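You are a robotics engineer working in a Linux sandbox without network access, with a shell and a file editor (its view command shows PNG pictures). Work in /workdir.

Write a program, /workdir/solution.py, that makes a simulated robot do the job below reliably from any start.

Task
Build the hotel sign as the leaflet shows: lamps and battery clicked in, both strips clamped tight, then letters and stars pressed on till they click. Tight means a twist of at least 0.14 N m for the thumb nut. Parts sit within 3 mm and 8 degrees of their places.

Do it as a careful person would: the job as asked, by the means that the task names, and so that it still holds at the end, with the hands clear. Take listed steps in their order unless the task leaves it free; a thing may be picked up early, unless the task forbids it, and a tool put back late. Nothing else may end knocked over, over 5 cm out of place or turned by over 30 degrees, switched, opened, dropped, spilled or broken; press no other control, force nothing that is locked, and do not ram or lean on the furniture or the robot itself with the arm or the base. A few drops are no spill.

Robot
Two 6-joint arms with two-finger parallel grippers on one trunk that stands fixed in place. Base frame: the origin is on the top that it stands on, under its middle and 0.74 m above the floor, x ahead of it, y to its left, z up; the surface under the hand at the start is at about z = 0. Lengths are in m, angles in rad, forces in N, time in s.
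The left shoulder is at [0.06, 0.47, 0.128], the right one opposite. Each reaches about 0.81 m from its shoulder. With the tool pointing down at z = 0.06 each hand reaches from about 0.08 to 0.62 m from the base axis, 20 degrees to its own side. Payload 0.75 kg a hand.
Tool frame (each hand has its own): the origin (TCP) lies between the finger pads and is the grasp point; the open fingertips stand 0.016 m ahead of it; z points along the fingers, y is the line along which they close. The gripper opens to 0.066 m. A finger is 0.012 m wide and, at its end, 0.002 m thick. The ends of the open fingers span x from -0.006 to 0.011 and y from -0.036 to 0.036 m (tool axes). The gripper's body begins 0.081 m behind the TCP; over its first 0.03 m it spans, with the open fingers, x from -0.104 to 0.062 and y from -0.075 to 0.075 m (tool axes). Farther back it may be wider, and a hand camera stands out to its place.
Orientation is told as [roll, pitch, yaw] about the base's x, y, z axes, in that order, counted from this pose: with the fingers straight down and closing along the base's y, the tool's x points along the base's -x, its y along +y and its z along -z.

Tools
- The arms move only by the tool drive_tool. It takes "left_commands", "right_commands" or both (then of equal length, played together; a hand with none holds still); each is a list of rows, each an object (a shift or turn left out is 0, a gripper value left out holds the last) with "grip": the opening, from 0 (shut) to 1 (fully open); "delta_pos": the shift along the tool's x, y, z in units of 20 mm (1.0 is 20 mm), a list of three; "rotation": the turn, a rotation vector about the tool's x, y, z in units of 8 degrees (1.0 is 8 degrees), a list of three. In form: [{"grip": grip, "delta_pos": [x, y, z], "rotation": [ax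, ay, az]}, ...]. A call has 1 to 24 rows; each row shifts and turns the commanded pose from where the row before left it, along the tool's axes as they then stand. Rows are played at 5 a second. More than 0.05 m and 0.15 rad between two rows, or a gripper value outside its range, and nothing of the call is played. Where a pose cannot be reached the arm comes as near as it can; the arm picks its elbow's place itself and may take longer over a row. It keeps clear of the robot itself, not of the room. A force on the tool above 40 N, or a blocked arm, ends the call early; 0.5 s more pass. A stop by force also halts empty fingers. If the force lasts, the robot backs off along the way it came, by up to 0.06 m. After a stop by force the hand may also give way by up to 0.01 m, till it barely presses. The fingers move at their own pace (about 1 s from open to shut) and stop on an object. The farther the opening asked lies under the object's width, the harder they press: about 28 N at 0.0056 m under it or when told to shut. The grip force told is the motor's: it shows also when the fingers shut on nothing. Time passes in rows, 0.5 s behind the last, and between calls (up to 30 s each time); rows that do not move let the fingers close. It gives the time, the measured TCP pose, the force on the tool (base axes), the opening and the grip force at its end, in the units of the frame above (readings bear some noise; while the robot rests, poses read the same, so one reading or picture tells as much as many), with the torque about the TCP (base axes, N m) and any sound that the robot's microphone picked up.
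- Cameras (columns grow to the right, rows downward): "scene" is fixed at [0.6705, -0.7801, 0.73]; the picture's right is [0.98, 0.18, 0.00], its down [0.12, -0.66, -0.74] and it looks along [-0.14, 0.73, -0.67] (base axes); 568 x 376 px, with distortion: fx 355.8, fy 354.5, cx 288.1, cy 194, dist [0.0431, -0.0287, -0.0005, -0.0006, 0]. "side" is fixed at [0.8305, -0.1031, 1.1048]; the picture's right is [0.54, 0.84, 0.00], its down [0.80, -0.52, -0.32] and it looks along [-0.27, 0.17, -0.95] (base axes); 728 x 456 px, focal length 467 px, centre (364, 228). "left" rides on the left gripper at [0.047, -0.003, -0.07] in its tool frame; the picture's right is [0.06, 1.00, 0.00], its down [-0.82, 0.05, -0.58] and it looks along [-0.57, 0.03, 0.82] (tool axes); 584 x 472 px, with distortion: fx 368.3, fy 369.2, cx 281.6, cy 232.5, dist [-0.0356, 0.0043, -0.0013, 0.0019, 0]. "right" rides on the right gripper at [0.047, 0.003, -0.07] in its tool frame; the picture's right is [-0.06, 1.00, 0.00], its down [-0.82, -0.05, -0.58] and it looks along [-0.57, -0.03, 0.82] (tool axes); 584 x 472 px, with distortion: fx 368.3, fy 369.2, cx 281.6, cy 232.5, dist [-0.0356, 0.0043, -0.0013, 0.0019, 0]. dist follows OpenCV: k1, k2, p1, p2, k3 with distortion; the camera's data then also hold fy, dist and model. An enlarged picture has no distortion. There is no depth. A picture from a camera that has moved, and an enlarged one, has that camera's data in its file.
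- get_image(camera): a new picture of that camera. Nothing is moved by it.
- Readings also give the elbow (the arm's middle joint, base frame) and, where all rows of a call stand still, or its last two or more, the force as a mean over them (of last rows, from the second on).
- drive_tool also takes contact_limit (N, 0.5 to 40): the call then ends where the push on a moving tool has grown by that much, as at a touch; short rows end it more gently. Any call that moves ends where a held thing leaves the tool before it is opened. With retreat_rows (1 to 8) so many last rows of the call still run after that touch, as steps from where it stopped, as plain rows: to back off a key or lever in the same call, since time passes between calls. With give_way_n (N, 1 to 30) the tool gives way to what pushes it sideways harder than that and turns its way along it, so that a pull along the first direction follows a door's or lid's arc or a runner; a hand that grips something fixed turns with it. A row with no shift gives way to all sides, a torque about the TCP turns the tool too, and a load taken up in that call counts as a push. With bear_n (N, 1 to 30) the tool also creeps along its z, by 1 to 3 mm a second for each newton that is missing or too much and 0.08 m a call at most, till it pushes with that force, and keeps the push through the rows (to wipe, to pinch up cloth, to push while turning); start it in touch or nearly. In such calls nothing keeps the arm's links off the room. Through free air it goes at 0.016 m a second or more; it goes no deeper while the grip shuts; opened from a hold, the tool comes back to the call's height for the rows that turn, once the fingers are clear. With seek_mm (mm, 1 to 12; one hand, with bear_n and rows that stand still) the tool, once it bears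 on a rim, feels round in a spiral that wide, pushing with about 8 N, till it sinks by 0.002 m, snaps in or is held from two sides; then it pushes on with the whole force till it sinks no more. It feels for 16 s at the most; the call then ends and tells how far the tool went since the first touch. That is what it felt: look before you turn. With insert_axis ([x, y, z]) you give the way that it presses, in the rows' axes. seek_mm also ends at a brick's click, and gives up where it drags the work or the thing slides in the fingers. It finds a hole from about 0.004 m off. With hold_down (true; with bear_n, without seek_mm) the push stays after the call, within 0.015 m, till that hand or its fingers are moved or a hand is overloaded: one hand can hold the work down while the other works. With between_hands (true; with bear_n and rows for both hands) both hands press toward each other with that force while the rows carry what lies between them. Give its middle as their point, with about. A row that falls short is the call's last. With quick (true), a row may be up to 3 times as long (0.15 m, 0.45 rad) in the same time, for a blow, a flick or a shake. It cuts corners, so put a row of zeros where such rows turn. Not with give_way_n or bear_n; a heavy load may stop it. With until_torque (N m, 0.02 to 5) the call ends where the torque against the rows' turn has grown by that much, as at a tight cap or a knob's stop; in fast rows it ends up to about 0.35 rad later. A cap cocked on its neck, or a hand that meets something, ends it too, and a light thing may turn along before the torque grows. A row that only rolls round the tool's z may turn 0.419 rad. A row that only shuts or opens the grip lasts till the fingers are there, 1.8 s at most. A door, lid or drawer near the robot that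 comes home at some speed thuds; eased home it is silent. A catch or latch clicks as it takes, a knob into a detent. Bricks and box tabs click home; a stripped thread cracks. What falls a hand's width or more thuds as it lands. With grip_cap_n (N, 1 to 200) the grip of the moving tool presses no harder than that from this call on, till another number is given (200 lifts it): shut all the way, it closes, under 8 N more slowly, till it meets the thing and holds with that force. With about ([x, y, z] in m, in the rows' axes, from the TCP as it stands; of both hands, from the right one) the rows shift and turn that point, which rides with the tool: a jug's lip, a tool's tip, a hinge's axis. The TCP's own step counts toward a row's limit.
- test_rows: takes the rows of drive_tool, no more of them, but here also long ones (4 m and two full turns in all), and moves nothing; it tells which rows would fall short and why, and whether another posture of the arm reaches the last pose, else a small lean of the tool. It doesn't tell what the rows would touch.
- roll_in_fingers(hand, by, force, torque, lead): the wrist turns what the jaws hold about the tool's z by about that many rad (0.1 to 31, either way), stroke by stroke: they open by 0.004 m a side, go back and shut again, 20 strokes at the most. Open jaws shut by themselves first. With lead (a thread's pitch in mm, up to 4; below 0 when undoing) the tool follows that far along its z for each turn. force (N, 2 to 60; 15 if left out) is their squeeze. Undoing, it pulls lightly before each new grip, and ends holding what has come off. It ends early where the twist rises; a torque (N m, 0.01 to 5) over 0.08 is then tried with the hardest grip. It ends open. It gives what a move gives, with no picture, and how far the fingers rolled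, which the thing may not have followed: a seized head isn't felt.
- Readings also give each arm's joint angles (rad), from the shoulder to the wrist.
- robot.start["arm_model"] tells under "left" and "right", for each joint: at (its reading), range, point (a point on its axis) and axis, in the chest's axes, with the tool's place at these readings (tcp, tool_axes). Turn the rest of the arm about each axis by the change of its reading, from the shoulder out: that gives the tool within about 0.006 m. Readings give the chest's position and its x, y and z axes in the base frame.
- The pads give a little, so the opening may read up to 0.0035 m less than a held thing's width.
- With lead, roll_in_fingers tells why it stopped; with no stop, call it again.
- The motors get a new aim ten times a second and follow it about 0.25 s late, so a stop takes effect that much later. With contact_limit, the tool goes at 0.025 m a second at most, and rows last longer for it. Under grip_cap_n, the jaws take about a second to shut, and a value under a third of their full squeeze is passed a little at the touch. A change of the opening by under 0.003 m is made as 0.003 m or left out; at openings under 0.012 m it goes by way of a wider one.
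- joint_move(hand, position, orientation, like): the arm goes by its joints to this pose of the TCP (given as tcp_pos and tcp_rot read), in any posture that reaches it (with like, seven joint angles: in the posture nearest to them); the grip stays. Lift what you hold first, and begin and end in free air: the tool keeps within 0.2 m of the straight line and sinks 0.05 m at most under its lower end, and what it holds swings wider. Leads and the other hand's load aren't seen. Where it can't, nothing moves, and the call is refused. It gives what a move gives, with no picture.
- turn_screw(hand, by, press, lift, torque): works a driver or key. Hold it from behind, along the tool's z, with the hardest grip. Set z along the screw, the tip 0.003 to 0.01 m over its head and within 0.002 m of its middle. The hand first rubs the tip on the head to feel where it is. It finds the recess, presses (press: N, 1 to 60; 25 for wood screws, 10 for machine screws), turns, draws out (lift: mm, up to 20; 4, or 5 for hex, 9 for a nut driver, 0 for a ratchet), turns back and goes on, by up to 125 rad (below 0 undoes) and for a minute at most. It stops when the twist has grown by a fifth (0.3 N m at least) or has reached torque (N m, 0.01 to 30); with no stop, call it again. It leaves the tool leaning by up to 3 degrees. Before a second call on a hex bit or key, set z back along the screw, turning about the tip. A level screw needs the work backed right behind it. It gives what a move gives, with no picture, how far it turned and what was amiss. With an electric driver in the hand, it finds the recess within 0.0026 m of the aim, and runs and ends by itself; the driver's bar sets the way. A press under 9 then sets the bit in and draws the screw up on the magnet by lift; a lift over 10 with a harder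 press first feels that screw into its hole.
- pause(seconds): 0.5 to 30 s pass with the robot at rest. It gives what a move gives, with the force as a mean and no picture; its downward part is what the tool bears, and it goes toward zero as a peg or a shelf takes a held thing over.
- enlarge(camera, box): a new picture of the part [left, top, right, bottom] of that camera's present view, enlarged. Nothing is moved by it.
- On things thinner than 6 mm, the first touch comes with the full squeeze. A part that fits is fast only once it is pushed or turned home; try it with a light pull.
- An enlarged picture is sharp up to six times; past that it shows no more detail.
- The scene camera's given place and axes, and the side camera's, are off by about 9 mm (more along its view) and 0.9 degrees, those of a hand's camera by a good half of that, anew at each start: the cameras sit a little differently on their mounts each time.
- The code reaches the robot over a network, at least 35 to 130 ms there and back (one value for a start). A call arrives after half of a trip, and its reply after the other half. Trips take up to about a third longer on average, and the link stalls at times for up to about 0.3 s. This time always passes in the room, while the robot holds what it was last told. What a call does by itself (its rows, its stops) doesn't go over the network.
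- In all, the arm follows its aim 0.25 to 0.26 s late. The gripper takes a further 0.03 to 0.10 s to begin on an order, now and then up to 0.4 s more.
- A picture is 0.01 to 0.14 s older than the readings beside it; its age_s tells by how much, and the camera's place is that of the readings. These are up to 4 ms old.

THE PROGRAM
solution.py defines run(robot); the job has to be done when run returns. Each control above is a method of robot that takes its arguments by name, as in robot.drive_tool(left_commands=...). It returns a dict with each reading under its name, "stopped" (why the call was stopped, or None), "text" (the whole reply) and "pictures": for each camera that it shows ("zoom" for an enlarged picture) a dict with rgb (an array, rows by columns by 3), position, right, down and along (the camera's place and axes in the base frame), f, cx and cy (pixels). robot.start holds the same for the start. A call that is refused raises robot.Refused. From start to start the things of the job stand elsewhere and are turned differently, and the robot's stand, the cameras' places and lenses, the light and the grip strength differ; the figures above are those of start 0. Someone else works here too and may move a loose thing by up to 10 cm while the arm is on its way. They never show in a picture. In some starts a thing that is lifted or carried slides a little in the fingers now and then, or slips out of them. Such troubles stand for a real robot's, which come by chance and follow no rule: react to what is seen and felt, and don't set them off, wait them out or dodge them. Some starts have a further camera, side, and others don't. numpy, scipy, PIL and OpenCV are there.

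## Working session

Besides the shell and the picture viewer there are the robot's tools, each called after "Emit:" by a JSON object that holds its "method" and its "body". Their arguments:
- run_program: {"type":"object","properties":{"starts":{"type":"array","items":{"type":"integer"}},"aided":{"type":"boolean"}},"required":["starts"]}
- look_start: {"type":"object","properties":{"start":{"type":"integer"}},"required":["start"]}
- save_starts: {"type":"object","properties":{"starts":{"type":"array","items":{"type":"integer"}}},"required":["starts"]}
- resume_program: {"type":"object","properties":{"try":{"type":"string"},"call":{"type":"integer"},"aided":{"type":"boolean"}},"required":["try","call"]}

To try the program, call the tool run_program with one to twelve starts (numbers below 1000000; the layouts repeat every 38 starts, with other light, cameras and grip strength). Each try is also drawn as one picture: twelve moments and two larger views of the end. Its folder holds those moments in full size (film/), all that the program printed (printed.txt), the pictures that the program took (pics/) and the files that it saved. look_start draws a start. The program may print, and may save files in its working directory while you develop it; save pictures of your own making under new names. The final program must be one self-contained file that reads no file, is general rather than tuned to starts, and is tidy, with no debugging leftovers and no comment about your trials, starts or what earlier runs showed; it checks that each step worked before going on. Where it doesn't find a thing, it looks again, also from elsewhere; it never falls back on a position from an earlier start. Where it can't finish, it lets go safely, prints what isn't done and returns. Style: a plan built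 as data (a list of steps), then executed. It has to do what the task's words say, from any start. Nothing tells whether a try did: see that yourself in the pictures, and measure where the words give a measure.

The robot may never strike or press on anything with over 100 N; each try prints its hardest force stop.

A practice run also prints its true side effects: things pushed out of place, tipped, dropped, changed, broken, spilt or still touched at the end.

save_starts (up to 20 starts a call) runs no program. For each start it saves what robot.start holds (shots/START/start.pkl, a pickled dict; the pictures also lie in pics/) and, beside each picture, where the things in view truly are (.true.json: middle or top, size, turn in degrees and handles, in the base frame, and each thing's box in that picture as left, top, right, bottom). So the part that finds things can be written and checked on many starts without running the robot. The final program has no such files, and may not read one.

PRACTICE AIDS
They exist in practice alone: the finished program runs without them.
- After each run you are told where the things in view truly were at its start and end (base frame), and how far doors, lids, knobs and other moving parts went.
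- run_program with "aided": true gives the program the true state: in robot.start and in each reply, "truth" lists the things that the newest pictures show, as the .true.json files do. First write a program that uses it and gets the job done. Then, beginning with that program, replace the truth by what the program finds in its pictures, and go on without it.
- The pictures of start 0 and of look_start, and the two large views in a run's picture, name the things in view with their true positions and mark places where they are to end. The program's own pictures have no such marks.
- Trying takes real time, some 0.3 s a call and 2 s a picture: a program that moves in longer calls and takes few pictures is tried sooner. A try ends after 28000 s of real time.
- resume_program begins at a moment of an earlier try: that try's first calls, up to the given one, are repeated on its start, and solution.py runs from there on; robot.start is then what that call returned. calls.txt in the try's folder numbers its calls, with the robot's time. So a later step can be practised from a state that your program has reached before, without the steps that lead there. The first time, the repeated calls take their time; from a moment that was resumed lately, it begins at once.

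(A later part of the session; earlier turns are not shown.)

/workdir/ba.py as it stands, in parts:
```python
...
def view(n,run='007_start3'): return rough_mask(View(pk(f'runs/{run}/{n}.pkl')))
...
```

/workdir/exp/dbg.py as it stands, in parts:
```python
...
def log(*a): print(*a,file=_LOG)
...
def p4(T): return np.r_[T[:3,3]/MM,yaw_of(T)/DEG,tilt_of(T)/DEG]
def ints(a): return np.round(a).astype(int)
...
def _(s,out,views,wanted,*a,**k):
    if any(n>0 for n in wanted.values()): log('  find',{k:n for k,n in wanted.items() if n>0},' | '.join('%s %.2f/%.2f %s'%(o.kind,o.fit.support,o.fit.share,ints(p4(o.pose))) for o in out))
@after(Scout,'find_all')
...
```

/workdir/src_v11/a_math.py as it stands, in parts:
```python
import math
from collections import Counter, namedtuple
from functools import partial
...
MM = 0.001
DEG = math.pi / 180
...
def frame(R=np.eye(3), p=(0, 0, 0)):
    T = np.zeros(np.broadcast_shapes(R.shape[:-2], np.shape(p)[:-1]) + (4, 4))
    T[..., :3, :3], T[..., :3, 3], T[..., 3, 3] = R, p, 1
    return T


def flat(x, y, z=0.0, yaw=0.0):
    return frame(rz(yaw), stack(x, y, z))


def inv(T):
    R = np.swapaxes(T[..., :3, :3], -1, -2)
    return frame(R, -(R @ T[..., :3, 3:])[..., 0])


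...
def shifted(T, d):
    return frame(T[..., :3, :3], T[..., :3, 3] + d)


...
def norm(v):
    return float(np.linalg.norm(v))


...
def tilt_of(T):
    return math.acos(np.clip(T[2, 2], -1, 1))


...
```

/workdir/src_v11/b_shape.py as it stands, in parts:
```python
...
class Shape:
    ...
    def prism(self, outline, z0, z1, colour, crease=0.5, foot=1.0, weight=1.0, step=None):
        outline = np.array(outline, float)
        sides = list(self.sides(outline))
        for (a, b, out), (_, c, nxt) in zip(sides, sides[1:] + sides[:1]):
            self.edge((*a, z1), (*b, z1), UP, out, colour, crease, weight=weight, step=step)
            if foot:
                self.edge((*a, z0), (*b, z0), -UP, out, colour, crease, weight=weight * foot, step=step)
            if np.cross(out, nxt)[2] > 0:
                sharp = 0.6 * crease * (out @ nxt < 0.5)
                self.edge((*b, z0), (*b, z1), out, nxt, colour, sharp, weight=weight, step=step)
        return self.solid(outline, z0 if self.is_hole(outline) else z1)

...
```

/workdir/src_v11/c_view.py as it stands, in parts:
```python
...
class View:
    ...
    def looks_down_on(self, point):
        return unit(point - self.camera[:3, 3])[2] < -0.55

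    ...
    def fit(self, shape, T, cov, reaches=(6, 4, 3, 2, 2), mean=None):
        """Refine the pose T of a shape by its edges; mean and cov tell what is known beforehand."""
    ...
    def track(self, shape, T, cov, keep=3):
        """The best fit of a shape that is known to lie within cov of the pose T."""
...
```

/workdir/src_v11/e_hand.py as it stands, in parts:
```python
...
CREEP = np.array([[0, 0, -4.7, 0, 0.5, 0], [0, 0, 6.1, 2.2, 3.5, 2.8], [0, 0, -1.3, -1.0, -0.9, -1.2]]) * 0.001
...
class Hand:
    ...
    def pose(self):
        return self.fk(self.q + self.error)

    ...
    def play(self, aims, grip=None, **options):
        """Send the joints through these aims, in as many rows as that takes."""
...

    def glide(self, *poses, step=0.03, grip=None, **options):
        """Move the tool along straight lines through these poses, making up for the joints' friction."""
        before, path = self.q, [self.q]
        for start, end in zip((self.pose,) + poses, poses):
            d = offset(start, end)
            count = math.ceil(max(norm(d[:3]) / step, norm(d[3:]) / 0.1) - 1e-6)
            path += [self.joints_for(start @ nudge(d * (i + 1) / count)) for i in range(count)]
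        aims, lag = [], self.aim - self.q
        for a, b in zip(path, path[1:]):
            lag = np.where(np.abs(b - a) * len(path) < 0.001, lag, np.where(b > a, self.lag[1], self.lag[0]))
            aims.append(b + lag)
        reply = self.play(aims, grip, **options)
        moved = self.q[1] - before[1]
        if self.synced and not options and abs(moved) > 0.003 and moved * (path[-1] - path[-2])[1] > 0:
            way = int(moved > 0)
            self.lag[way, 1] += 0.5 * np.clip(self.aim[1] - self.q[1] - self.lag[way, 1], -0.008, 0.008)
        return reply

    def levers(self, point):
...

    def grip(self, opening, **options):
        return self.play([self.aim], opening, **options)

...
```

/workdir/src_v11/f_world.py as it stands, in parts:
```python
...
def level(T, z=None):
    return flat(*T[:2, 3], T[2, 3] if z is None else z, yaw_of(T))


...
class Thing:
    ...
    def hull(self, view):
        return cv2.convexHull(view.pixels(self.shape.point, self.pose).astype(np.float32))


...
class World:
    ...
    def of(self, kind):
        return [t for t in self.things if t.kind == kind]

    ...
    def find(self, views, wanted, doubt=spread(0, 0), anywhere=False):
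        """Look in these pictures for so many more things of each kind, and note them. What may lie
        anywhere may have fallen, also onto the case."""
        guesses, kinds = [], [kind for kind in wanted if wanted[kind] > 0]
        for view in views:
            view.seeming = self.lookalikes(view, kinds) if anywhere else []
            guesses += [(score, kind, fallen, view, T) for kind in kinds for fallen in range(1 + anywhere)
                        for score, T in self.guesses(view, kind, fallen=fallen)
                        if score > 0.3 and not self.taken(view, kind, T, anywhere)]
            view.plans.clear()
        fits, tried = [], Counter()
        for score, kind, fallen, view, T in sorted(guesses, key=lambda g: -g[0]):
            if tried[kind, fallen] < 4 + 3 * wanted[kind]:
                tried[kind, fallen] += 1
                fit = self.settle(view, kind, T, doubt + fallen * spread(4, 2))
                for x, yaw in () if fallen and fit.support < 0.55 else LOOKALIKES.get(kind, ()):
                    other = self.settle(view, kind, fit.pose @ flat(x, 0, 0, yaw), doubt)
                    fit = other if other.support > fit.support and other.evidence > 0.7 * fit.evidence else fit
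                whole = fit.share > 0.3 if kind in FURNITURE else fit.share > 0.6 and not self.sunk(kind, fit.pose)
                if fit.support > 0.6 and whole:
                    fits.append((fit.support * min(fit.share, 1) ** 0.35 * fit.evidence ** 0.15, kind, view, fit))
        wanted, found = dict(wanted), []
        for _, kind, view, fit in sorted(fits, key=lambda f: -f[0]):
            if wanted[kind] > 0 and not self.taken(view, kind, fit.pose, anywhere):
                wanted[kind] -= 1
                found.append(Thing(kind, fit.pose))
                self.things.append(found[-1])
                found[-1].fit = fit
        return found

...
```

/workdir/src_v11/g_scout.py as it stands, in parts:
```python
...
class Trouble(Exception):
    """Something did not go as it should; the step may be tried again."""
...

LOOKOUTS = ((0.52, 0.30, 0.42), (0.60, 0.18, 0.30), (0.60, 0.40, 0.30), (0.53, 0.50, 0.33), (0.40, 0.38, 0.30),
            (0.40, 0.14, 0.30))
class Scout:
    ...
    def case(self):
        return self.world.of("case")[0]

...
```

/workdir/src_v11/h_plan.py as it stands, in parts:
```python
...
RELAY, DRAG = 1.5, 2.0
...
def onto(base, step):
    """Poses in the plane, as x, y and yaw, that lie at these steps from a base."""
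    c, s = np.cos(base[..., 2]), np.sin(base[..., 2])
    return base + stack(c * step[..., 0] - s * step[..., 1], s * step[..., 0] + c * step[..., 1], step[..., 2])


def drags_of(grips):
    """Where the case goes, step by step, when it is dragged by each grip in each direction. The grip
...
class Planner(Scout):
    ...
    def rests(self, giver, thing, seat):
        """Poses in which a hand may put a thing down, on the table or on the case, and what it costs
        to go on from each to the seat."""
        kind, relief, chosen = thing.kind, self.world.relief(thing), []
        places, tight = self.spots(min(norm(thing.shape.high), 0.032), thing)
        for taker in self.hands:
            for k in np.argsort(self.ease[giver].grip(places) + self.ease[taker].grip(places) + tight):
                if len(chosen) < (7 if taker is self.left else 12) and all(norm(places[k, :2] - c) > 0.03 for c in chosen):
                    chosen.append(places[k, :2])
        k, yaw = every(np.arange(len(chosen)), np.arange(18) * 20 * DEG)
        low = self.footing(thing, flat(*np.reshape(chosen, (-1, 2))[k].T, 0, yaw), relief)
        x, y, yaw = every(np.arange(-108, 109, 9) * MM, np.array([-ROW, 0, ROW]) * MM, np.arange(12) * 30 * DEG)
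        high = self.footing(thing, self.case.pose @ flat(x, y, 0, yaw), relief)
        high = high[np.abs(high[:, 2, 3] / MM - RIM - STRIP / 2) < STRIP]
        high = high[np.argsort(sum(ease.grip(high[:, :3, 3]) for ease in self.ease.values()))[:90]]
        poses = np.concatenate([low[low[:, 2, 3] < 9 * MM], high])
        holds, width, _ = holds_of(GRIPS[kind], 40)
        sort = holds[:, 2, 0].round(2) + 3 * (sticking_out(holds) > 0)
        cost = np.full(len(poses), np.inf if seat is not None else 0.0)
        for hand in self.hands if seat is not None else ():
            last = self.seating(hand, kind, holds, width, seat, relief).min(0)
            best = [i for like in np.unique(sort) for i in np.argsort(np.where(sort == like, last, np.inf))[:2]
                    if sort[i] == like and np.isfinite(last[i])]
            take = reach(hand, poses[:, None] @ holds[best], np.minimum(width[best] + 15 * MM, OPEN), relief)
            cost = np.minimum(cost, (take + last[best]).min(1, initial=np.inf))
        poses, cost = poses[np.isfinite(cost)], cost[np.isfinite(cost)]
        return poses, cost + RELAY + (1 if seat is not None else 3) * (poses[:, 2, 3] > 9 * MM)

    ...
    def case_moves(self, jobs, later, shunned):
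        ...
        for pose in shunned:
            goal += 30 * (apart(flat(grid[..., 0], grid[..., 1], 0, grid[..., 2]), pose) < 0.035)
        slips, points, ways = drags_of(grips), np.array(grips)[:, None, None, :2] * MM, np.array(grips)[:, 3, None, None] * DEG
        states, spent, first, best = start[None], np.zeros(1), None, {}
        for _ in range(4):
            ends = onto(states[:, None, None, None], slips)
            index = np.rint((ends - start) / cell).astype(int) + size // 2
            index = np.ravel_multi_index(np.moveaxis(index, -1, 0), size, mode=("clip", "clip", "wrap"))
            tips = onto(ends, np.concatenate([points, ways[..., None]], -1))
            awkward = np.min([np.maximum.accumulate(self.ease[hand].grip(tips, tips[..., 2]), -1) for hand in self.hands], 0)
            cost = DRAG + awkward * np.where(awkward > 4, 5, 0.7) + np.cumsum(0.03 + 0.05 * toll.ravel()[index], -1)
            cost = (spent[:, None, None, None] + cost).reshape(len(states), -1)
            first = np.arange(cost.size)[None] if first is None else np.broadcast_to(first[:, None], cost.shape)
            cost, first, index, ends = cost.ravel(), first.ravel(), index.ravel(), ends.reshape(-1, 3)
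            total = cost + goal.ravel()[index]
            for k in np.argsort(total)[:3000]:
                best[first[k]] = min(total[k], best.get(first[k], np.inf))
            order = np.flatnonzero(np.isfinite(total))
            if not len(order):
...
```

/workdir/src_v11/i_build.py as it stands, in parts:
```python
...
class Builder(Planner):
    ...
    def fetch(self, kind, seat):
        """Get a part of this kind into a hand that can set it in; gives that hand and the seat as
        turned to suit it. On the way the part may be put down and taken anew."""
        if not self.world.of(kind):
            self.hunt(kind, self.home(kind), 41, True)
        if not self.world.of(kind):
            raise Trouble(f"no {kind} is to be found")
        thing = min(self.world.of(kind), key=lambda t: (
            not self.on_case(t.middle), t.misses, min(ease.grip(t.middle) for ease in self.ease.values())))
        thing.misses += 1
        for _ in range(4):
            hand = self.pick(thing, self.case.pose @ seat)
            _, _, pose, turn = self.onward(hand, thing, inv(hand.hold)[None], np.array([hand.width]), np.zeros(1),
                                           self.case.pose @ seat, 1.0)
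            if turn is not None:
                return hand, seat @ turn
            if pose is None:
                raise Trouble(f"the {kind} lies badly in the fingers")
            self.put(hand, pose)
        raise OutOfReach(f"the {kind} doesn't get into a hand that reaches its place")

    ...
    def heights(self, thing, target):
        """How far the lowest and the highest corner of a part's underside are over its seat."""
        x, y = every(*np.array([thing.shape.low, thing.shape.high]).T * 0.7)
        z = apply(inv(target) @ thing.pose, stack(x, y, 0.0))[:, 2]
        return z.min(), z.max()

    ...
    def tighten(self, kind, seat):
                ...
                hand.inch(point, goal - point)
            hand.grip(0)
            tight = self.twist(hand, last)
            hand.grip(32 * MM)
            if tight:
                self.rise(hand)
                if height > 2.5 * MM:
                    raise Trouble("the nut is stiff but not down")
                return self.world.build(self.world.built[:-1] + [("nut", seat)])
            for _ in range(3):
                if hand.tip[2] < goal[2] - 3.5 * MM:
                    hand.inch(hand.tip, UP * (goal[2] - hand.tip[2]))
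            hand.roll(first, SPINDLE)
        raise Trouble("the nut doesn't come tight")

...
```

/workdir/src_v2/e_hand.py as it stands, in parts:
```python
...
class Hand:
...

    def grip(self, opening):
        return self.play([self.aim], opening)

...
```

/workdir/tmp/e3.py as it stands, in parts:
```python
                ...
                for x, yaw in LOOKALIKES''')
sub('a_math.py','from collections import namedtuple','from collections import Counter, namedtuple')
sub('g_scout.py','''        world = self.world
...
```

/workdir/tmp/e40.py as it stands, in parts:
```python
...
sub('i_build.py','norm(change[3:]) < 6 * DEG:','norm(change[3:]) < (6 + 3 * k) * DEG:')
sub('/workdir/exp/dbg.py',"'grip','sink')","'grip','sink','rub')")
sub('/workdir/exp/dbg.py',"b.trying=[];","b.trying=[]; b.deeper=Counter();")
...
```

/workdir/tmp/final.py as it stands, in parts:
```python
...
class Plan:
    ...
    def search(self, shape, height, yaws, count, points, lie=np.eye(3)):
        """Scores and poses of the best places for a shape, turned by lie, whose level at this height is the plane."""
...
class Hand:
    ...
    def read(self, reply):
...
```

```bash
cd /workdir && awk 'length>120 {print FILENAME":"FNR": "$0}' src/*.py; cat tmp/ed.py; awk '/^STEP 13/{p=1} /^STEP 14/{p=0} p' runs/030_start20/log.txt | grep -E "roll|nut height" | cut -c1-220 | tail -14
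```

```text
src/c_view.py:235:         return [(best[i, j], self.plane @ flat(*(self.corner[:2] + np.array([j, i]) * self.cell), 0, float(turned[i, j]))
src/e_hand.py:225:         lag = np.where(np.abs(step) > 0.001, CREEP[0] + CREEP[1] * np.sign(step) + CREEP[2] * self.way + 0.37 * lag, lag)
src/f_world.py:168:         others = [f for f in others if f.evidence > 1.15 * fit.evidence and tilt_of(f.pose) > 5 * DEG and f.pose[2, 3] > -5 * MM]
src/f_world.py:269:         return not view.looks_down_on(T[:3, 3]) or any(cv2.pointPolygonTest(t.hull(view), uv, True) > -4 for t in others)
src/g_scout.py:111:             other = max((view.track(case.shape, level(T, 0), wide) for T in starts), key=lambda f: f.support * f.share ** 0.3)
src/g_scout.py:122:         for distance, slant, turn in ((0.25, 30, 0.9), (0.22, 45, 0), (0.25, 30, -0.9), (0.3, 15, 1.6), (0.3, 15, -1.6)):
src/h_plan.py:176:             ways += [(shifted(upright, short * nearer) @ flat(0, 0, 0, twist * DEG), 22 * MM, 0.6 + abs(twist) / 15 + short / 4)
src/h_plan.py:236:                 if len(chosen) < (7 if taker is self.left else 12) and all(norm(places[k, :2] - c) > 0.03 for c in chosen):
src/h_plan.py:323:         cases, relay = flat(xy[..., 0], xy[..., 1], 0, yaw), RELAY + 1 + sum(ease.grip(xy) for ease in self.ease.values())
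src/h_plan.py:329:             far = {hand: np.mean([ease.grip(t.middle) > 4 for t in self.world.of(kind)] or 0) for hand, ease in self.ease.items()}
src/h_plan.py:359:         slips, points, ways = drags_of(grips), np.array(grips)[:, None, None, :2] * MM, np.array(grips)[:, 3, None, None] * DEG
src/h_plan.py:366:             awkward = np.min([np.maximum.accumulate(self.ease[hand].grip(tips, tips[..., 2]), -1) for hand in self.hands], 0)
src/i_build.py:328:         if fit.support < 0.5 or norm((inv(target) @ thing.pose)[:2, 3]) > 2.5 * MM or self.heights(thing, target)[1] > most:
def sub(f,old,new,n=1):
    f='/workdir/src/'+f if '/' not in f else f
    s=open(f).read(); assert s.count(old)>=1,(f,old); open(f,'w').write(s.replace(old,new) if n==0 else s.replace(old,new,n))
def between(f,a,b,new):
    f='/workdir/src/'+f if '/' not in f else f
    s=open(f).read(); i=s.index(a); j=s.index(b,i) if b else len(s); open(f,'w').write(s[:i]+new+s[j:])
  nut height 2.2 miss [-0.4 -1.1  0.3] case 0.82 [408.   -8.4  -0.1 -86.9   0.1] v193
     l roll #554 t 681.6 tip [400.7 123.1  41.6] dq [   1    0    2  -16    0 5598] lag [  0 -22  -2   4  -4   2] F [-5.9  5.1  0.2] Mz 0.05 w 20.1 26.8  
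     l roll #557 t 694.1 tip [402.7 121.8  42.8] dq [    0     0    -4    16    -1 -5599] lag [  0 -22   2   0   1   0] F [-3.   3.3 -1.4] Mz 0.02 w 32.1 0.2  
  nut height 1.0 miss [-1.   0.1  0.5] case 0.82 [408.5  -8.4   0.2 -86.9   0.1] v194
     l roll #561 t 706.4 tip [400.9 122.8  40.7] dq [   0    2    2  -14    2 5594] lag [  1 -24   0   2  -4   6] F [-6.3  5.5 -0.3] Mz 0.1 w 20.3 27.0  
     l roll #564 t 718.9 tip [403.  121.5  42.2] dq [    1     0    -5    14    -2 -5587] lag [  0 -24   5   0   0  -7] F [ 0.1 -0.1 -0.1] Mz 0.01 w 32.3 0.1  
  nut height -0.0 miss [-2.4  0.4  0.1] case 0.83 [407.7  -8.5   0.  -86.8   0.1] v195
  nut height 0.1 miss [-0.3 -0.   0.2] case 0.81 [407.6  -8.2  -0.1 -86.9   0.1] v196
     l roll #570 t 732.9 tip [399.7 123.3  41.3] dq [   0    1    0  -14    5 5589] lag [  0 -23   3  -1  -2   4] F [-1.7  1.5  0. ] Mz 0.1 w 20.3 26.9  
     l roll #573 t 744.5 tip [399.7 122.8  42.4] dq [    0     0    -4    12     0 -5593] lag [  0 -23   7  -1  -6  -6] F [-2.5  2.8 -0.6] Mz -0.01 w 32.5 0.0  
  nut height -0.7 miss [-0.1 -0.2  0.5] case 0.81 [407.3  -7.6  -0.1 -86.6   0.2] v197
     l roll #577 t 754.8 tip [399.3 124.6  41.6] dq [   1    0    2  -21  -14 4097] lag [  0 -22  -4   0   0   0] F [ 2.7 -2.8  2.7] Mz -0.13 w 20.5 26.9 stopped in row 10 (left hand): the torque grew by the amount asked
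     l roll #578 t 756.2 tip [399.6 124.6  41.6] dq [  0   0   0   0   2 166] lag [  0 -22  -4  -1   1  34] F [-1.7  2.4 -1.7] Mz 0.29 w 20.7 27.1  
     l roll #579 t 757.4 tip [399.7 125.   41. ] dq [ 0  0  2  2 -2 -2] lag [  0 -22  -6  -2   3   2] F [ 2.2 -1.9  1.4] Mz -0.11 w 20.7 26.9  
```

```bash
cd /workdir && cat > tmp/tight.py <<'E'
import re,sys,numpy as np
def vec(s): return np.array([float(x) for x in s.split()])
for run in sys.argv[1:]:
    L=open(run+'/log.txt').read().split('\n'); on=False; rows=[]; h=[]
    for l in L+['STEP']:
        if l.startswith('STEP'):
            if rows:
                free=[r for r in rows if r[0]>3000 and r[3]<25 and not r[4]]
                k=max(i for i,r in enumerate(rows) if r[4]) if any(r[4] for r in rows) else len(rows)-3
                print(run[5:],'n',len(free),'free lag',[int(r[1]) for r in free],'Mz',[r[2] for r in free],'| end',' '.join('(%d %d %.2f)'%r[:3] for r in rows[k:]),'h',h[-1])
            on='tighten' in l; rows=[]; h=[]
        if on and ' roll ' in l:
            rows.append((vec(re.search(r'dq \[(.*?)\]',l)[1])[5],vec(re.search(r'lag \[(.*?)\]',l)[1])[5],float(re.search(r'Mz (\S+)',l)[1]),float(re.search(r' w (\S+)',l)[1]),'torque grew' in l))
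        if on and 'nut height' in l: h.append(l.split()[2])
E
python3 tmp/tight.py runs/029_start* runs/030_start* | cut -c1-230
```

```text
029_start10 n 6 free lag [6, 6, 4, 13, 7, 6] Mz [0.07, 0.03, 0.05, 0.06, 0.08, 0.06] | end (4059 0 -0.17) (152 48 0.36) (-8 8 -0.07) h -2.1
029_start10 n 6 free lag [3, 3, 3, 1, 6, 5] Mz [0.01, 0.03, 0.01, 0.01, 0.06, 0.05] | end (4225 0 -0.22) (163 37 0.35) (-6 6 -0.11) h 0.3
029_start11 n 6 free lag [3, 1, 1, 5, 0, 5] Mz [0.06, 0.05, 0.09, 0.02, -0.02, 0.04] | end (3936 0 -0.25) (153 47 0.33) (-14 14 -0.07) h -1.4
029_start11 n 6 free lag [4, 7, 2, 7, 4, 6] Mz [0.04, 0.06, 0.07, 0.08, 0.08, 0.02] | end (4041 0 -0.18) (153 47 0.39) (-5 5 -0.07) h -0.3
029_start12 n 6 free lag [0, 4, 4, -5, -5, -3] Mz [0.02, 0.04, 0.06, 0.08, 0.07, 0.09] | end (4456 0 -0.22) (150 50 0.27) (152 48 0.34) (-5 5 -0.08) h -2.1
029_start12 n 6 free lag [-1, 1, 6, 10, 8, 13] Mz [0.0, 0.04, 0.03, 0.03, 0.02, 0.01] | end (4068 0 -0.26) (154 46 0.35) (-9 9 -0.09) h -0.6
029_start17 n 6 free lag [8, 4, 4, 9, 2, 9] Mz [0.05, 0.08, 0.02, 0.05, 0.04, 0.07] | end (4244 0 -0.15) (159 41 0.34) (-7 7 -0.13) h -1.0
029_start17 n 6 free lag [10, 8, 3, 8, -1, 3] Mz [0.03, 0.03, 0.06, 0.11, 0.04, 0.07] | end (4161 0 -0.15) (148 52 0.37) (-9 9 -0.07) h 0.1
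029_start18 n 6 free lag [3, 8, 8, 8, 8, 8] Mz [0.06, 0.04, 0.07, 0.03, 0.06, 0.03] | end (4048 0 -0.25) (146 54 0.39) (-8 8 -0.16) h -1.4
029_start18 n 6 free lag [4, 9, 10, 9, 5, 4] Mz [0.06, 0.04, 0.08, 0.05, 0.03, 0.09] | end (4362 0 -0.24) (157 43 0.38) (-2 2 -0.18) h -0.8
029_start22 n 6 free lag [4, 6, 6, 4, 3, 1] Mz [0.06, 0.07, 0.05, 0.06, 0.04, 0.01] | end (4180 0 -0.16) (150 50 0.43) (-7 7 -0.14) h -0.7
029_start22 n 6 free lag [8, 3, 0, 7, 8, 5] Mz [0.07, 0.07, 0.04, 0.11, 0.11, 0.07] | end (4024 0 -0.25) (149 51 0.44) (-2 2 -0.21) h -0.4
030_start20 n 6 free lag [6, 1, 6, 2, 6, 4] Mz [0.02, 0.07, 0.03, 0.05, 0.1, 0.1] | end (4097 0 -0.13) (166 34 0.29) (-2 2 -0.11) h -0.7
030_start20 n 6 free lag [4, 6, 8, 6, 10, 8] Mz [0.07, 0.07, 0.08, 0.06, 0.06, 0.08] | end (4340 0 -0.09) (159 41 0.38) (-3 3 0.02) h 0.2
030_start23 n 6 free lag [3, 5, 3, 10, 0, 0] Mz [0.08, 0.06, 0.06, 0.09, 0.07, 0.02] | end (3988 0 -0.14) (161 39 0.42) (0 0 -0.07) h -1.5
030_start23 n 6 free lag [4, 4, 9, 13, 2, 6] Mz [0.05, 0.06, 0.06, 0.05, 0.05, 0.05] | end (4164 0 -0.25) (152 48 0.39) (-9 9 -0.25) h -2.4
030_start24 n 6 free lag [10, 8, 6, 6, 4, 3] Mz [0.06, 0.02, 0.07, 0.04, 0.01, 0.07] | end (4246 0 -0.22) (150 50 0.34) (-3 3 -0.12) h -2.2
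030_start24 n 6 free lag [1, 1, 10, 5, 8, 5] Mz [0.03, -0.02, 0.02, 0.09, 0.05, 0.03] | end (4776 0 -0.17) (157 43 0.32) (-4 4 -0.12) h -0.1
030_start26 n 6 free lag [5, 5, 2, 5, 7, 4] Mz [0.04, 0.08, 0.06, 0.04, 0.03, 0.07] | end (3900 0 -0.18) (157 43 0.38) (-3 3 -0.04) h -1.5
030_start26 n 6 free lag [1, 4, 4, 4, 2, 1] Mz [0.0, 0.01, 0.01, 0.04, 0.0, 0.06] | end (3880 0 -0.07) (157 43 0.40) (-2 2 -0.05) h -0.9
030_start27 n 6 free lag [6, 4, 4, 7, 6, 6] Mz [0.04, 0.04, 0.06, 0.05, 0.07, 0.07] | end (3768 0 -0.24) (155 45 0.42) (-10 10 -0.03) h -1.9
030_start27 n 6 free lag [6, 6, -1, 4, 6, 6] Mz [0.03, 0.05, 0.07, 0.03, 0.04, 0.04] | end (4364 0 -0.21) (155 45 0.41) (-9 9 -0.04) h 0.8
030_start31 n 6 free lag [6, 9, 9, 9, 6, 7] Mz [0.06, 0.04, 0.08, 0.08, 0.05, 0.05] | end (3801 0 -0.17) (154 46 0.37) (-5 5 -0.14) h -2.2
030_start31 n 6 free lag [-1, -1, -1, -1, 1, 3] Mz [0.06, 0.03, 0.03, 0.02, 0.06, 0.01] | end (4379 0 -0.23) (150 50 0.40) (-14 14 -0.05) h -0.1
030_start33 n 6 free lag [3, 5, 5, 7, 3, 3] Mz [0.0, 0.04, 0.01, 0.07, 0.06, 0.06] | end (3927 0 -0.09) (160 40 0.37) (-3 3 -0.03) h -2.3
030_start33 n 6 free lag [8, 3, 5, 8, 10, 8] Mz [0.08, 0.05, 0.05, 0.07, 0.04, 0.07] | end (4151 0 -0.22) (160 40 0.17) (163 37 0.16) (151 49 0.36) (-5 5 -0.13) h -1.9
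```

```bash
cd /workdir && export PYTHONPATH=$PYTHONPATH:. && cat > tmp/e43.py <<'E'
from tmp.ed import *
sub('a_math.py','import math\n','''"""Builds the hotel sign.

Every thing is known as a set of edges, which are fitted to the pictures of the hand cameras. As the joints are
soft and read a little off, a part is set in by looking at it and at its seat in the same picture. The plan, at the
end of this file, is a list of steps; a step that meets trouble is tried again after a fresh look round.
"""
import math
''')
sub('b_shape.py','(a, b, out), (_, c, nxt)','(a, b, out), (_, _, nxt)')
sub('c_view.py','''        return [(best[i, j], self.plane @ flat(*(self.corner[:2] + np.array([j, i]) * self.cell), 0, float(turned[i, j]))
                 @ frame(lie, -middle)) for i, j in peaks]''','''        corner, body = self.plane @ frame(p=self.corner), frame(lie, -middle)
        return [(best[i, j], corner @ flat(j * self.cell, i * self.cell, 0, float(turned[i, j])) @ body)
                for i, j in peaks]''')
sub('e_hand.py','''        lag = np.where(np.abs(step) > 0.001, CREEP[0] + CREEP[1] * np.sign(step) + CREEP[2] * self.way + 0.37 * lag, lag)
''','''        creep = CREEP[0] + CREEP[1] * np.sign(step) + CREEP[2] * self.way + 0.37 * lag
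        lag = np.where(np.abs(step) > 0.001, creep, lag)
''')
sub('e_hand.py','def glide(self, *poses, step=0.03, grip=None, **options):','def glide(self, *poses, step=0.03, grip=None):')
sub('e_hand.py','''        reply = self.play(aims, grip, **options)
''','''        self.play(aims, grip)
''')
sub('e_hand.py','if self.synced and not options and abs','if self.synced and abs')
sub('e_hand.py','''-0.008, 0.008)
        return reply
''','''-0.008, 0.008)
''')
sub('e_hand.py','''    def grip(self, opening, **options):
        return self.play([self.aim], opening, **options)''','''    def grip(self, opening):
        self.play([self.aim], opening)''')
sub('f_world.py','''        others = [f for f in others if f.evidence > 1.15 * fit.evidence and tilt_of(f.pose) > 5 * DEG and f.pose[2, 3] > -5 * MM]
''','''        others = [f for f in others
                  if f.evidence > 1.15 * fit.evidence and tilt_of(f.pose) > 5 * DEG and f.pose[2, 3] > -5 * MM]
''')
sub('f_world.py','''        return not view.looks_down_on(T[:3, 3]) or any(cv2.pointPolygonTest(t.hull(view), uv, True) > -4 for t in others)
''','''        covered = any(cv2.pointPolygonTest(t.hull(view), uv, True) > -4 for t in others)
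        return covered or not view.looks_down_on(T[:3, 3])
''')
sub('f_world.py','''                found[-1].fit = fit
''','')
sub('g_scout.py','''            other = max((view.track(case.shape, level(T, 0), wide) for T in starts), key=lambda f: f.support * f.share ** 0.3)
''','''            fits = [view.track(case.shape, level(T, 0), wide) for T in starts]
            other = max(fits, key=lambda f: f.support * f.share ** 0.3)
''')
sub('g_scout.py','''        for distance, slant, turn in ((0.25, 30, 0.9), (0.22, 45, 0), (0.25, 30, -0.9), (0.3, 15, 1.6), (0.3, 15, -1.6)):
''','''        for distance, slant, turn in CASE_VIEWS:
''')
sub('g_scout.py','''LOOKOUTS = (''','''# Views of the case (distance, slant, turn), and of each side of the table (x, y, distance).
CASE_VIEWS = ((0.25, 30, 0.9), (0.22, 45, 0), (0.25, 30, -0.9), (0.3, 15, 1.6), (0.3, 15, -1.6))
LOOKOUTS = (''')
sub('h_plan.py','''            ways += [(shifted(upright, short * nearer) @ flat(0, 0, 0, twist * DEG), 22 * MM, 0.6 + abs(twist) / 15 + short / 4)
                     for twist in''','''            ways += [(shifted(upright, short * nearer) @ flat(0, 0, 0, twist * DEG), 22 * MM,
                      0.6 + abs(twist) / 15 + short / 4) for twist in''')
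sub('h_plan.py','''        for taker in self.hands:
''','''        for taker, count in zip(self.hands, (7, 12)):
''')
sub('h_plan.py','len(chosen) < (7 if taker is self.left else 12) and','len(chosen) < count and')
sub('h_plan.py','''        cases, relay = flat(xy[..., 0], xy[..., 1], 0, yaw), RELAY + 1 + sum(ease.grip(xy) for ease in self.ease.values())
''','''        cases = flat(xy[..., 0], xy[..., 1], 0, yaw)
        relay = RELAY + 1 + sum(ease.grip(xy) for ease in self.ease.values())
''')
sub('h_plan.py','''            far = {hand: np.mean([ease.grip(t.middle) > 4 for t in self.world.of(kind)] or 0) for hand, ease in self.ease.items()}
''','''            far = {hand: np.mean([ease.grip(t.middle) > 4 for t in self.world.of(kind)] or 0)
                   for hand, ease in self.ease.items()}
''')
sub('h_plan.py','''        slips, points, ways = drags_of(grips), np.array(grips)[:, None, None, :2] * MM, np.array(grips)[:, 3, None, None] * DEG
''','''        slips, held = drags_of(grips), np.array(grips)[:, None, None, [0, 1, 3]] * (MM, MM, DEG)
''')
sub('h_plan.py','''            tips = onto(ends, np.concatenate([points, ways[..., None]], -1))
            awkward = np.min([np.maximum.accumulate(self.ease[hand].grip(tips, tips[..., 2]), -1) for hand in self.hands], 0)
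''','''            tips = onto(ends, held)
            awkward = np.maximum.accumulate([ease.grip(tips, tips[..., 2]) for ease in self.ease.values()], -1).min(0)
''')
sub('i_build.py','''        if fit.support < 0.5 or norm((inv(target) @ thing.pose)[:2, 3]) > 2.5 * MM or self.heights(thing, target)[1] > most:
''','''        aside = norm((inv(target) @ thing.pose)[:2, 3])
        if fit.support < 0.5 or aside > 2.5 * MM or self.heights(thing, target)[1] > most:
''')
sub('i_build.py','self.world.built[:-1] + [("nut", seat)])','self.world.built[:-1] + [(kind, seat)])')
sub('i_build.py','''                raise Trouble(f"the {kind} lies badly in the fingers")
''','''                raise Trouble(f"the {kind} lies badly in the fingers")
            self.failed.append(thing.origin @ inv(hand.hold))
''')
sub('/workdir/exp/dbg.py',"""' | '.join('%s %.2f/%.2f %s'%(o.kind,o.fit.support,o.fit.share,ints(p4(o.pose))) for o in out)""","""' | '.join('%s %s'%(o.kind,ints(p4(o.pose))) for o in out)""")
E
python3 tmp/e43.py && grep -n "glide(.*)\[\|grip(.*)\[\|return hand.glide\|return hand.grip" src/*.py; ./mk.sh exp/none.py; cat tmp/plan.py | head -30; awk 'length>120 {print FILENAME":"FNR": "$0}' src/*.py
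```

```text
src/h_plan.py:243:        high = high[np.argsort(sum(ease.grip(high[:, :3, 3]) for ease in self.ease.values()))[:90]]
from dev import *
import resource
def load(run):
    n=int(run.split('start')[1])%38; b=Builder(FakeRobot(n)); d=pk(f'runs/{run}/world.pkl')
    for k,T,tr in d['things']:
        b.world.things.append(Thing(k,T))
        if tr: b.world.things[-1].shape=TRAY
    b.calibration.state[:]=d['state']; b.survey=lambda:None; b.look_round(); return b
def p3(T): return np.round(np.r_[T[:2,3]*1000,yaw_of(T)/DEG]).astype(int).tolist()
def lean(T): return round(math.acos(np.clip(-T[2,2],-1,1))/DEG*(1 if T[2,0]>=0 else -1))
def dry(b,trail):
    out=[]
    def drag(hand,hold,width,path):
        b.case.pose=path[-1]; out.append(f'-{hand.name[0]} w{width*1000:.0f} x{apply(hold,TIP)[0]*1000:.0f} l{lean(hold)} n{len(path)}-> {p3(b.case.pose)}')
    b.drag=drag
    for st in make_plan()[1:-1]:
        t=time.process_time()
        if st.skill is Builder.bring:
            out.append(f'\n  BRING {p3(b.case.pose)}'); trail.append(b.case.pose); b.bring(*st.arguments); out.append('(%.0fs)\n   '%(time.process_time()-t))
        elif st.skill is Builder.tighten:
            c=[b.spindle(h,b.case.pose@st.arguments[1],b.world.relief()) for h in b.hands]; k=int(np.argmin([x[1] for x in c])); out.append('spin %s%d/%.1f;'%('lr'[k],len(c[k][0]),c[k][1]))
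        else:
            kind,seat=st.arguments
            if not b.world.of(kind): out.append(f'no {kind};'); continue
            th=min(b.world.of(kind),key=lambda t:min(e.grip(t.middle) for e in b.ease.values())); msg=kind.replace(' strip','S')
            for _ in range(4):
                hand,T,op=b.route(th,b.case.pose@seat)
                if not hand: msg+=' NOWAY'; break
                hold=inv(th.pose)@T
                c,_,pose,turn=b.onward(hand,th,hold[None],np.array([min(holds_of(GRIPS[kind])[1],key=lambda x:abs(x+0.012-op))]),np.zeros(1),b.case.pose@seat,1.0)
```

```bash
cd /workdir && export PYTHONPATH=$PYTHONPATH:. && time python3 tmp/plan.py 030_start27 030_start33 2>&1 | cut -c1-260
```

```text
030_start27 load 4 
  BRING [546, 85, 175] -l w21 x132 l0 n4-> [510, 69, -173] -l w26 x105 l-8 n5-> [509, 114, 171] (3s)
    lamp l28=1.2; lamp l8=0.1; lamp l0=0.0; lamp l26=2.2; 
  BRING [509, 114, 171] -l w21 x132 l22 n6-> [560, 88, -172] -r w21 x132 l28 n8-> [564, 24, -147] -l w21 x-132 l-37 n13-> [472, 38, -104] -l w21 x-132 l0 n4-> [450, 6, -93] (5s)
    battery r15=0.6; letterS r15=0.3; starS r28=0.9; bar r-28>c l-22=1.2; bar r-13=0.0; nut r28>c l28=0.6; spin l29/0.0; nut r28=0.6; spin r29/0.0; 
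  BRING [450, 6, -93] -l w50 x-94 l15 n4-> [441, 56, -84] (2s)
    H l8=0.0; O l22=0.7; T l-8> l8=0.0; E l22=0.5; L l-22> l28=1.5; star l-9=0.0; star l22=0.4; star l37=2.1; 
  cpu 25 MB 252
030_start33 load 4 
  BRING [540, -89, -15] -r w21 x132 l-40 n11-> [472, -129, -51] -l w26 x-103 l-28 n9-> [544, -91, -80] -r w26 x104 l15 n6-> [490, -94, -99] (4s)
    lamp l22=1.3; lamp l15> r-15=1.8; lamp l22> r0=0.0; lamp l33>c r33=1.6; 
  BRING [490, -94, -99] (1s)
    battery r15=0.9; letterS r-15=0.7; starS r28=0.6; bar r28>c l33=1.2; bar r25=0.2; nut r22> l28=0.6; spin l0/inf; nut r15=0.2; spin r29/0.0; 
  BRING [490, -94, -99] (1s)
    H l28=0.7; O l-41> l37=1.8; T l43>c r22=0.4; E l18> r8=0.0; L l-37> r0=0.0; star l40=1.4; star l-15> r22=0.8; star l28> r8=0.1; 
  cpu 22 MB 277
real	0m47.249s
user	0m47.209s
sys	0m0.460s
```

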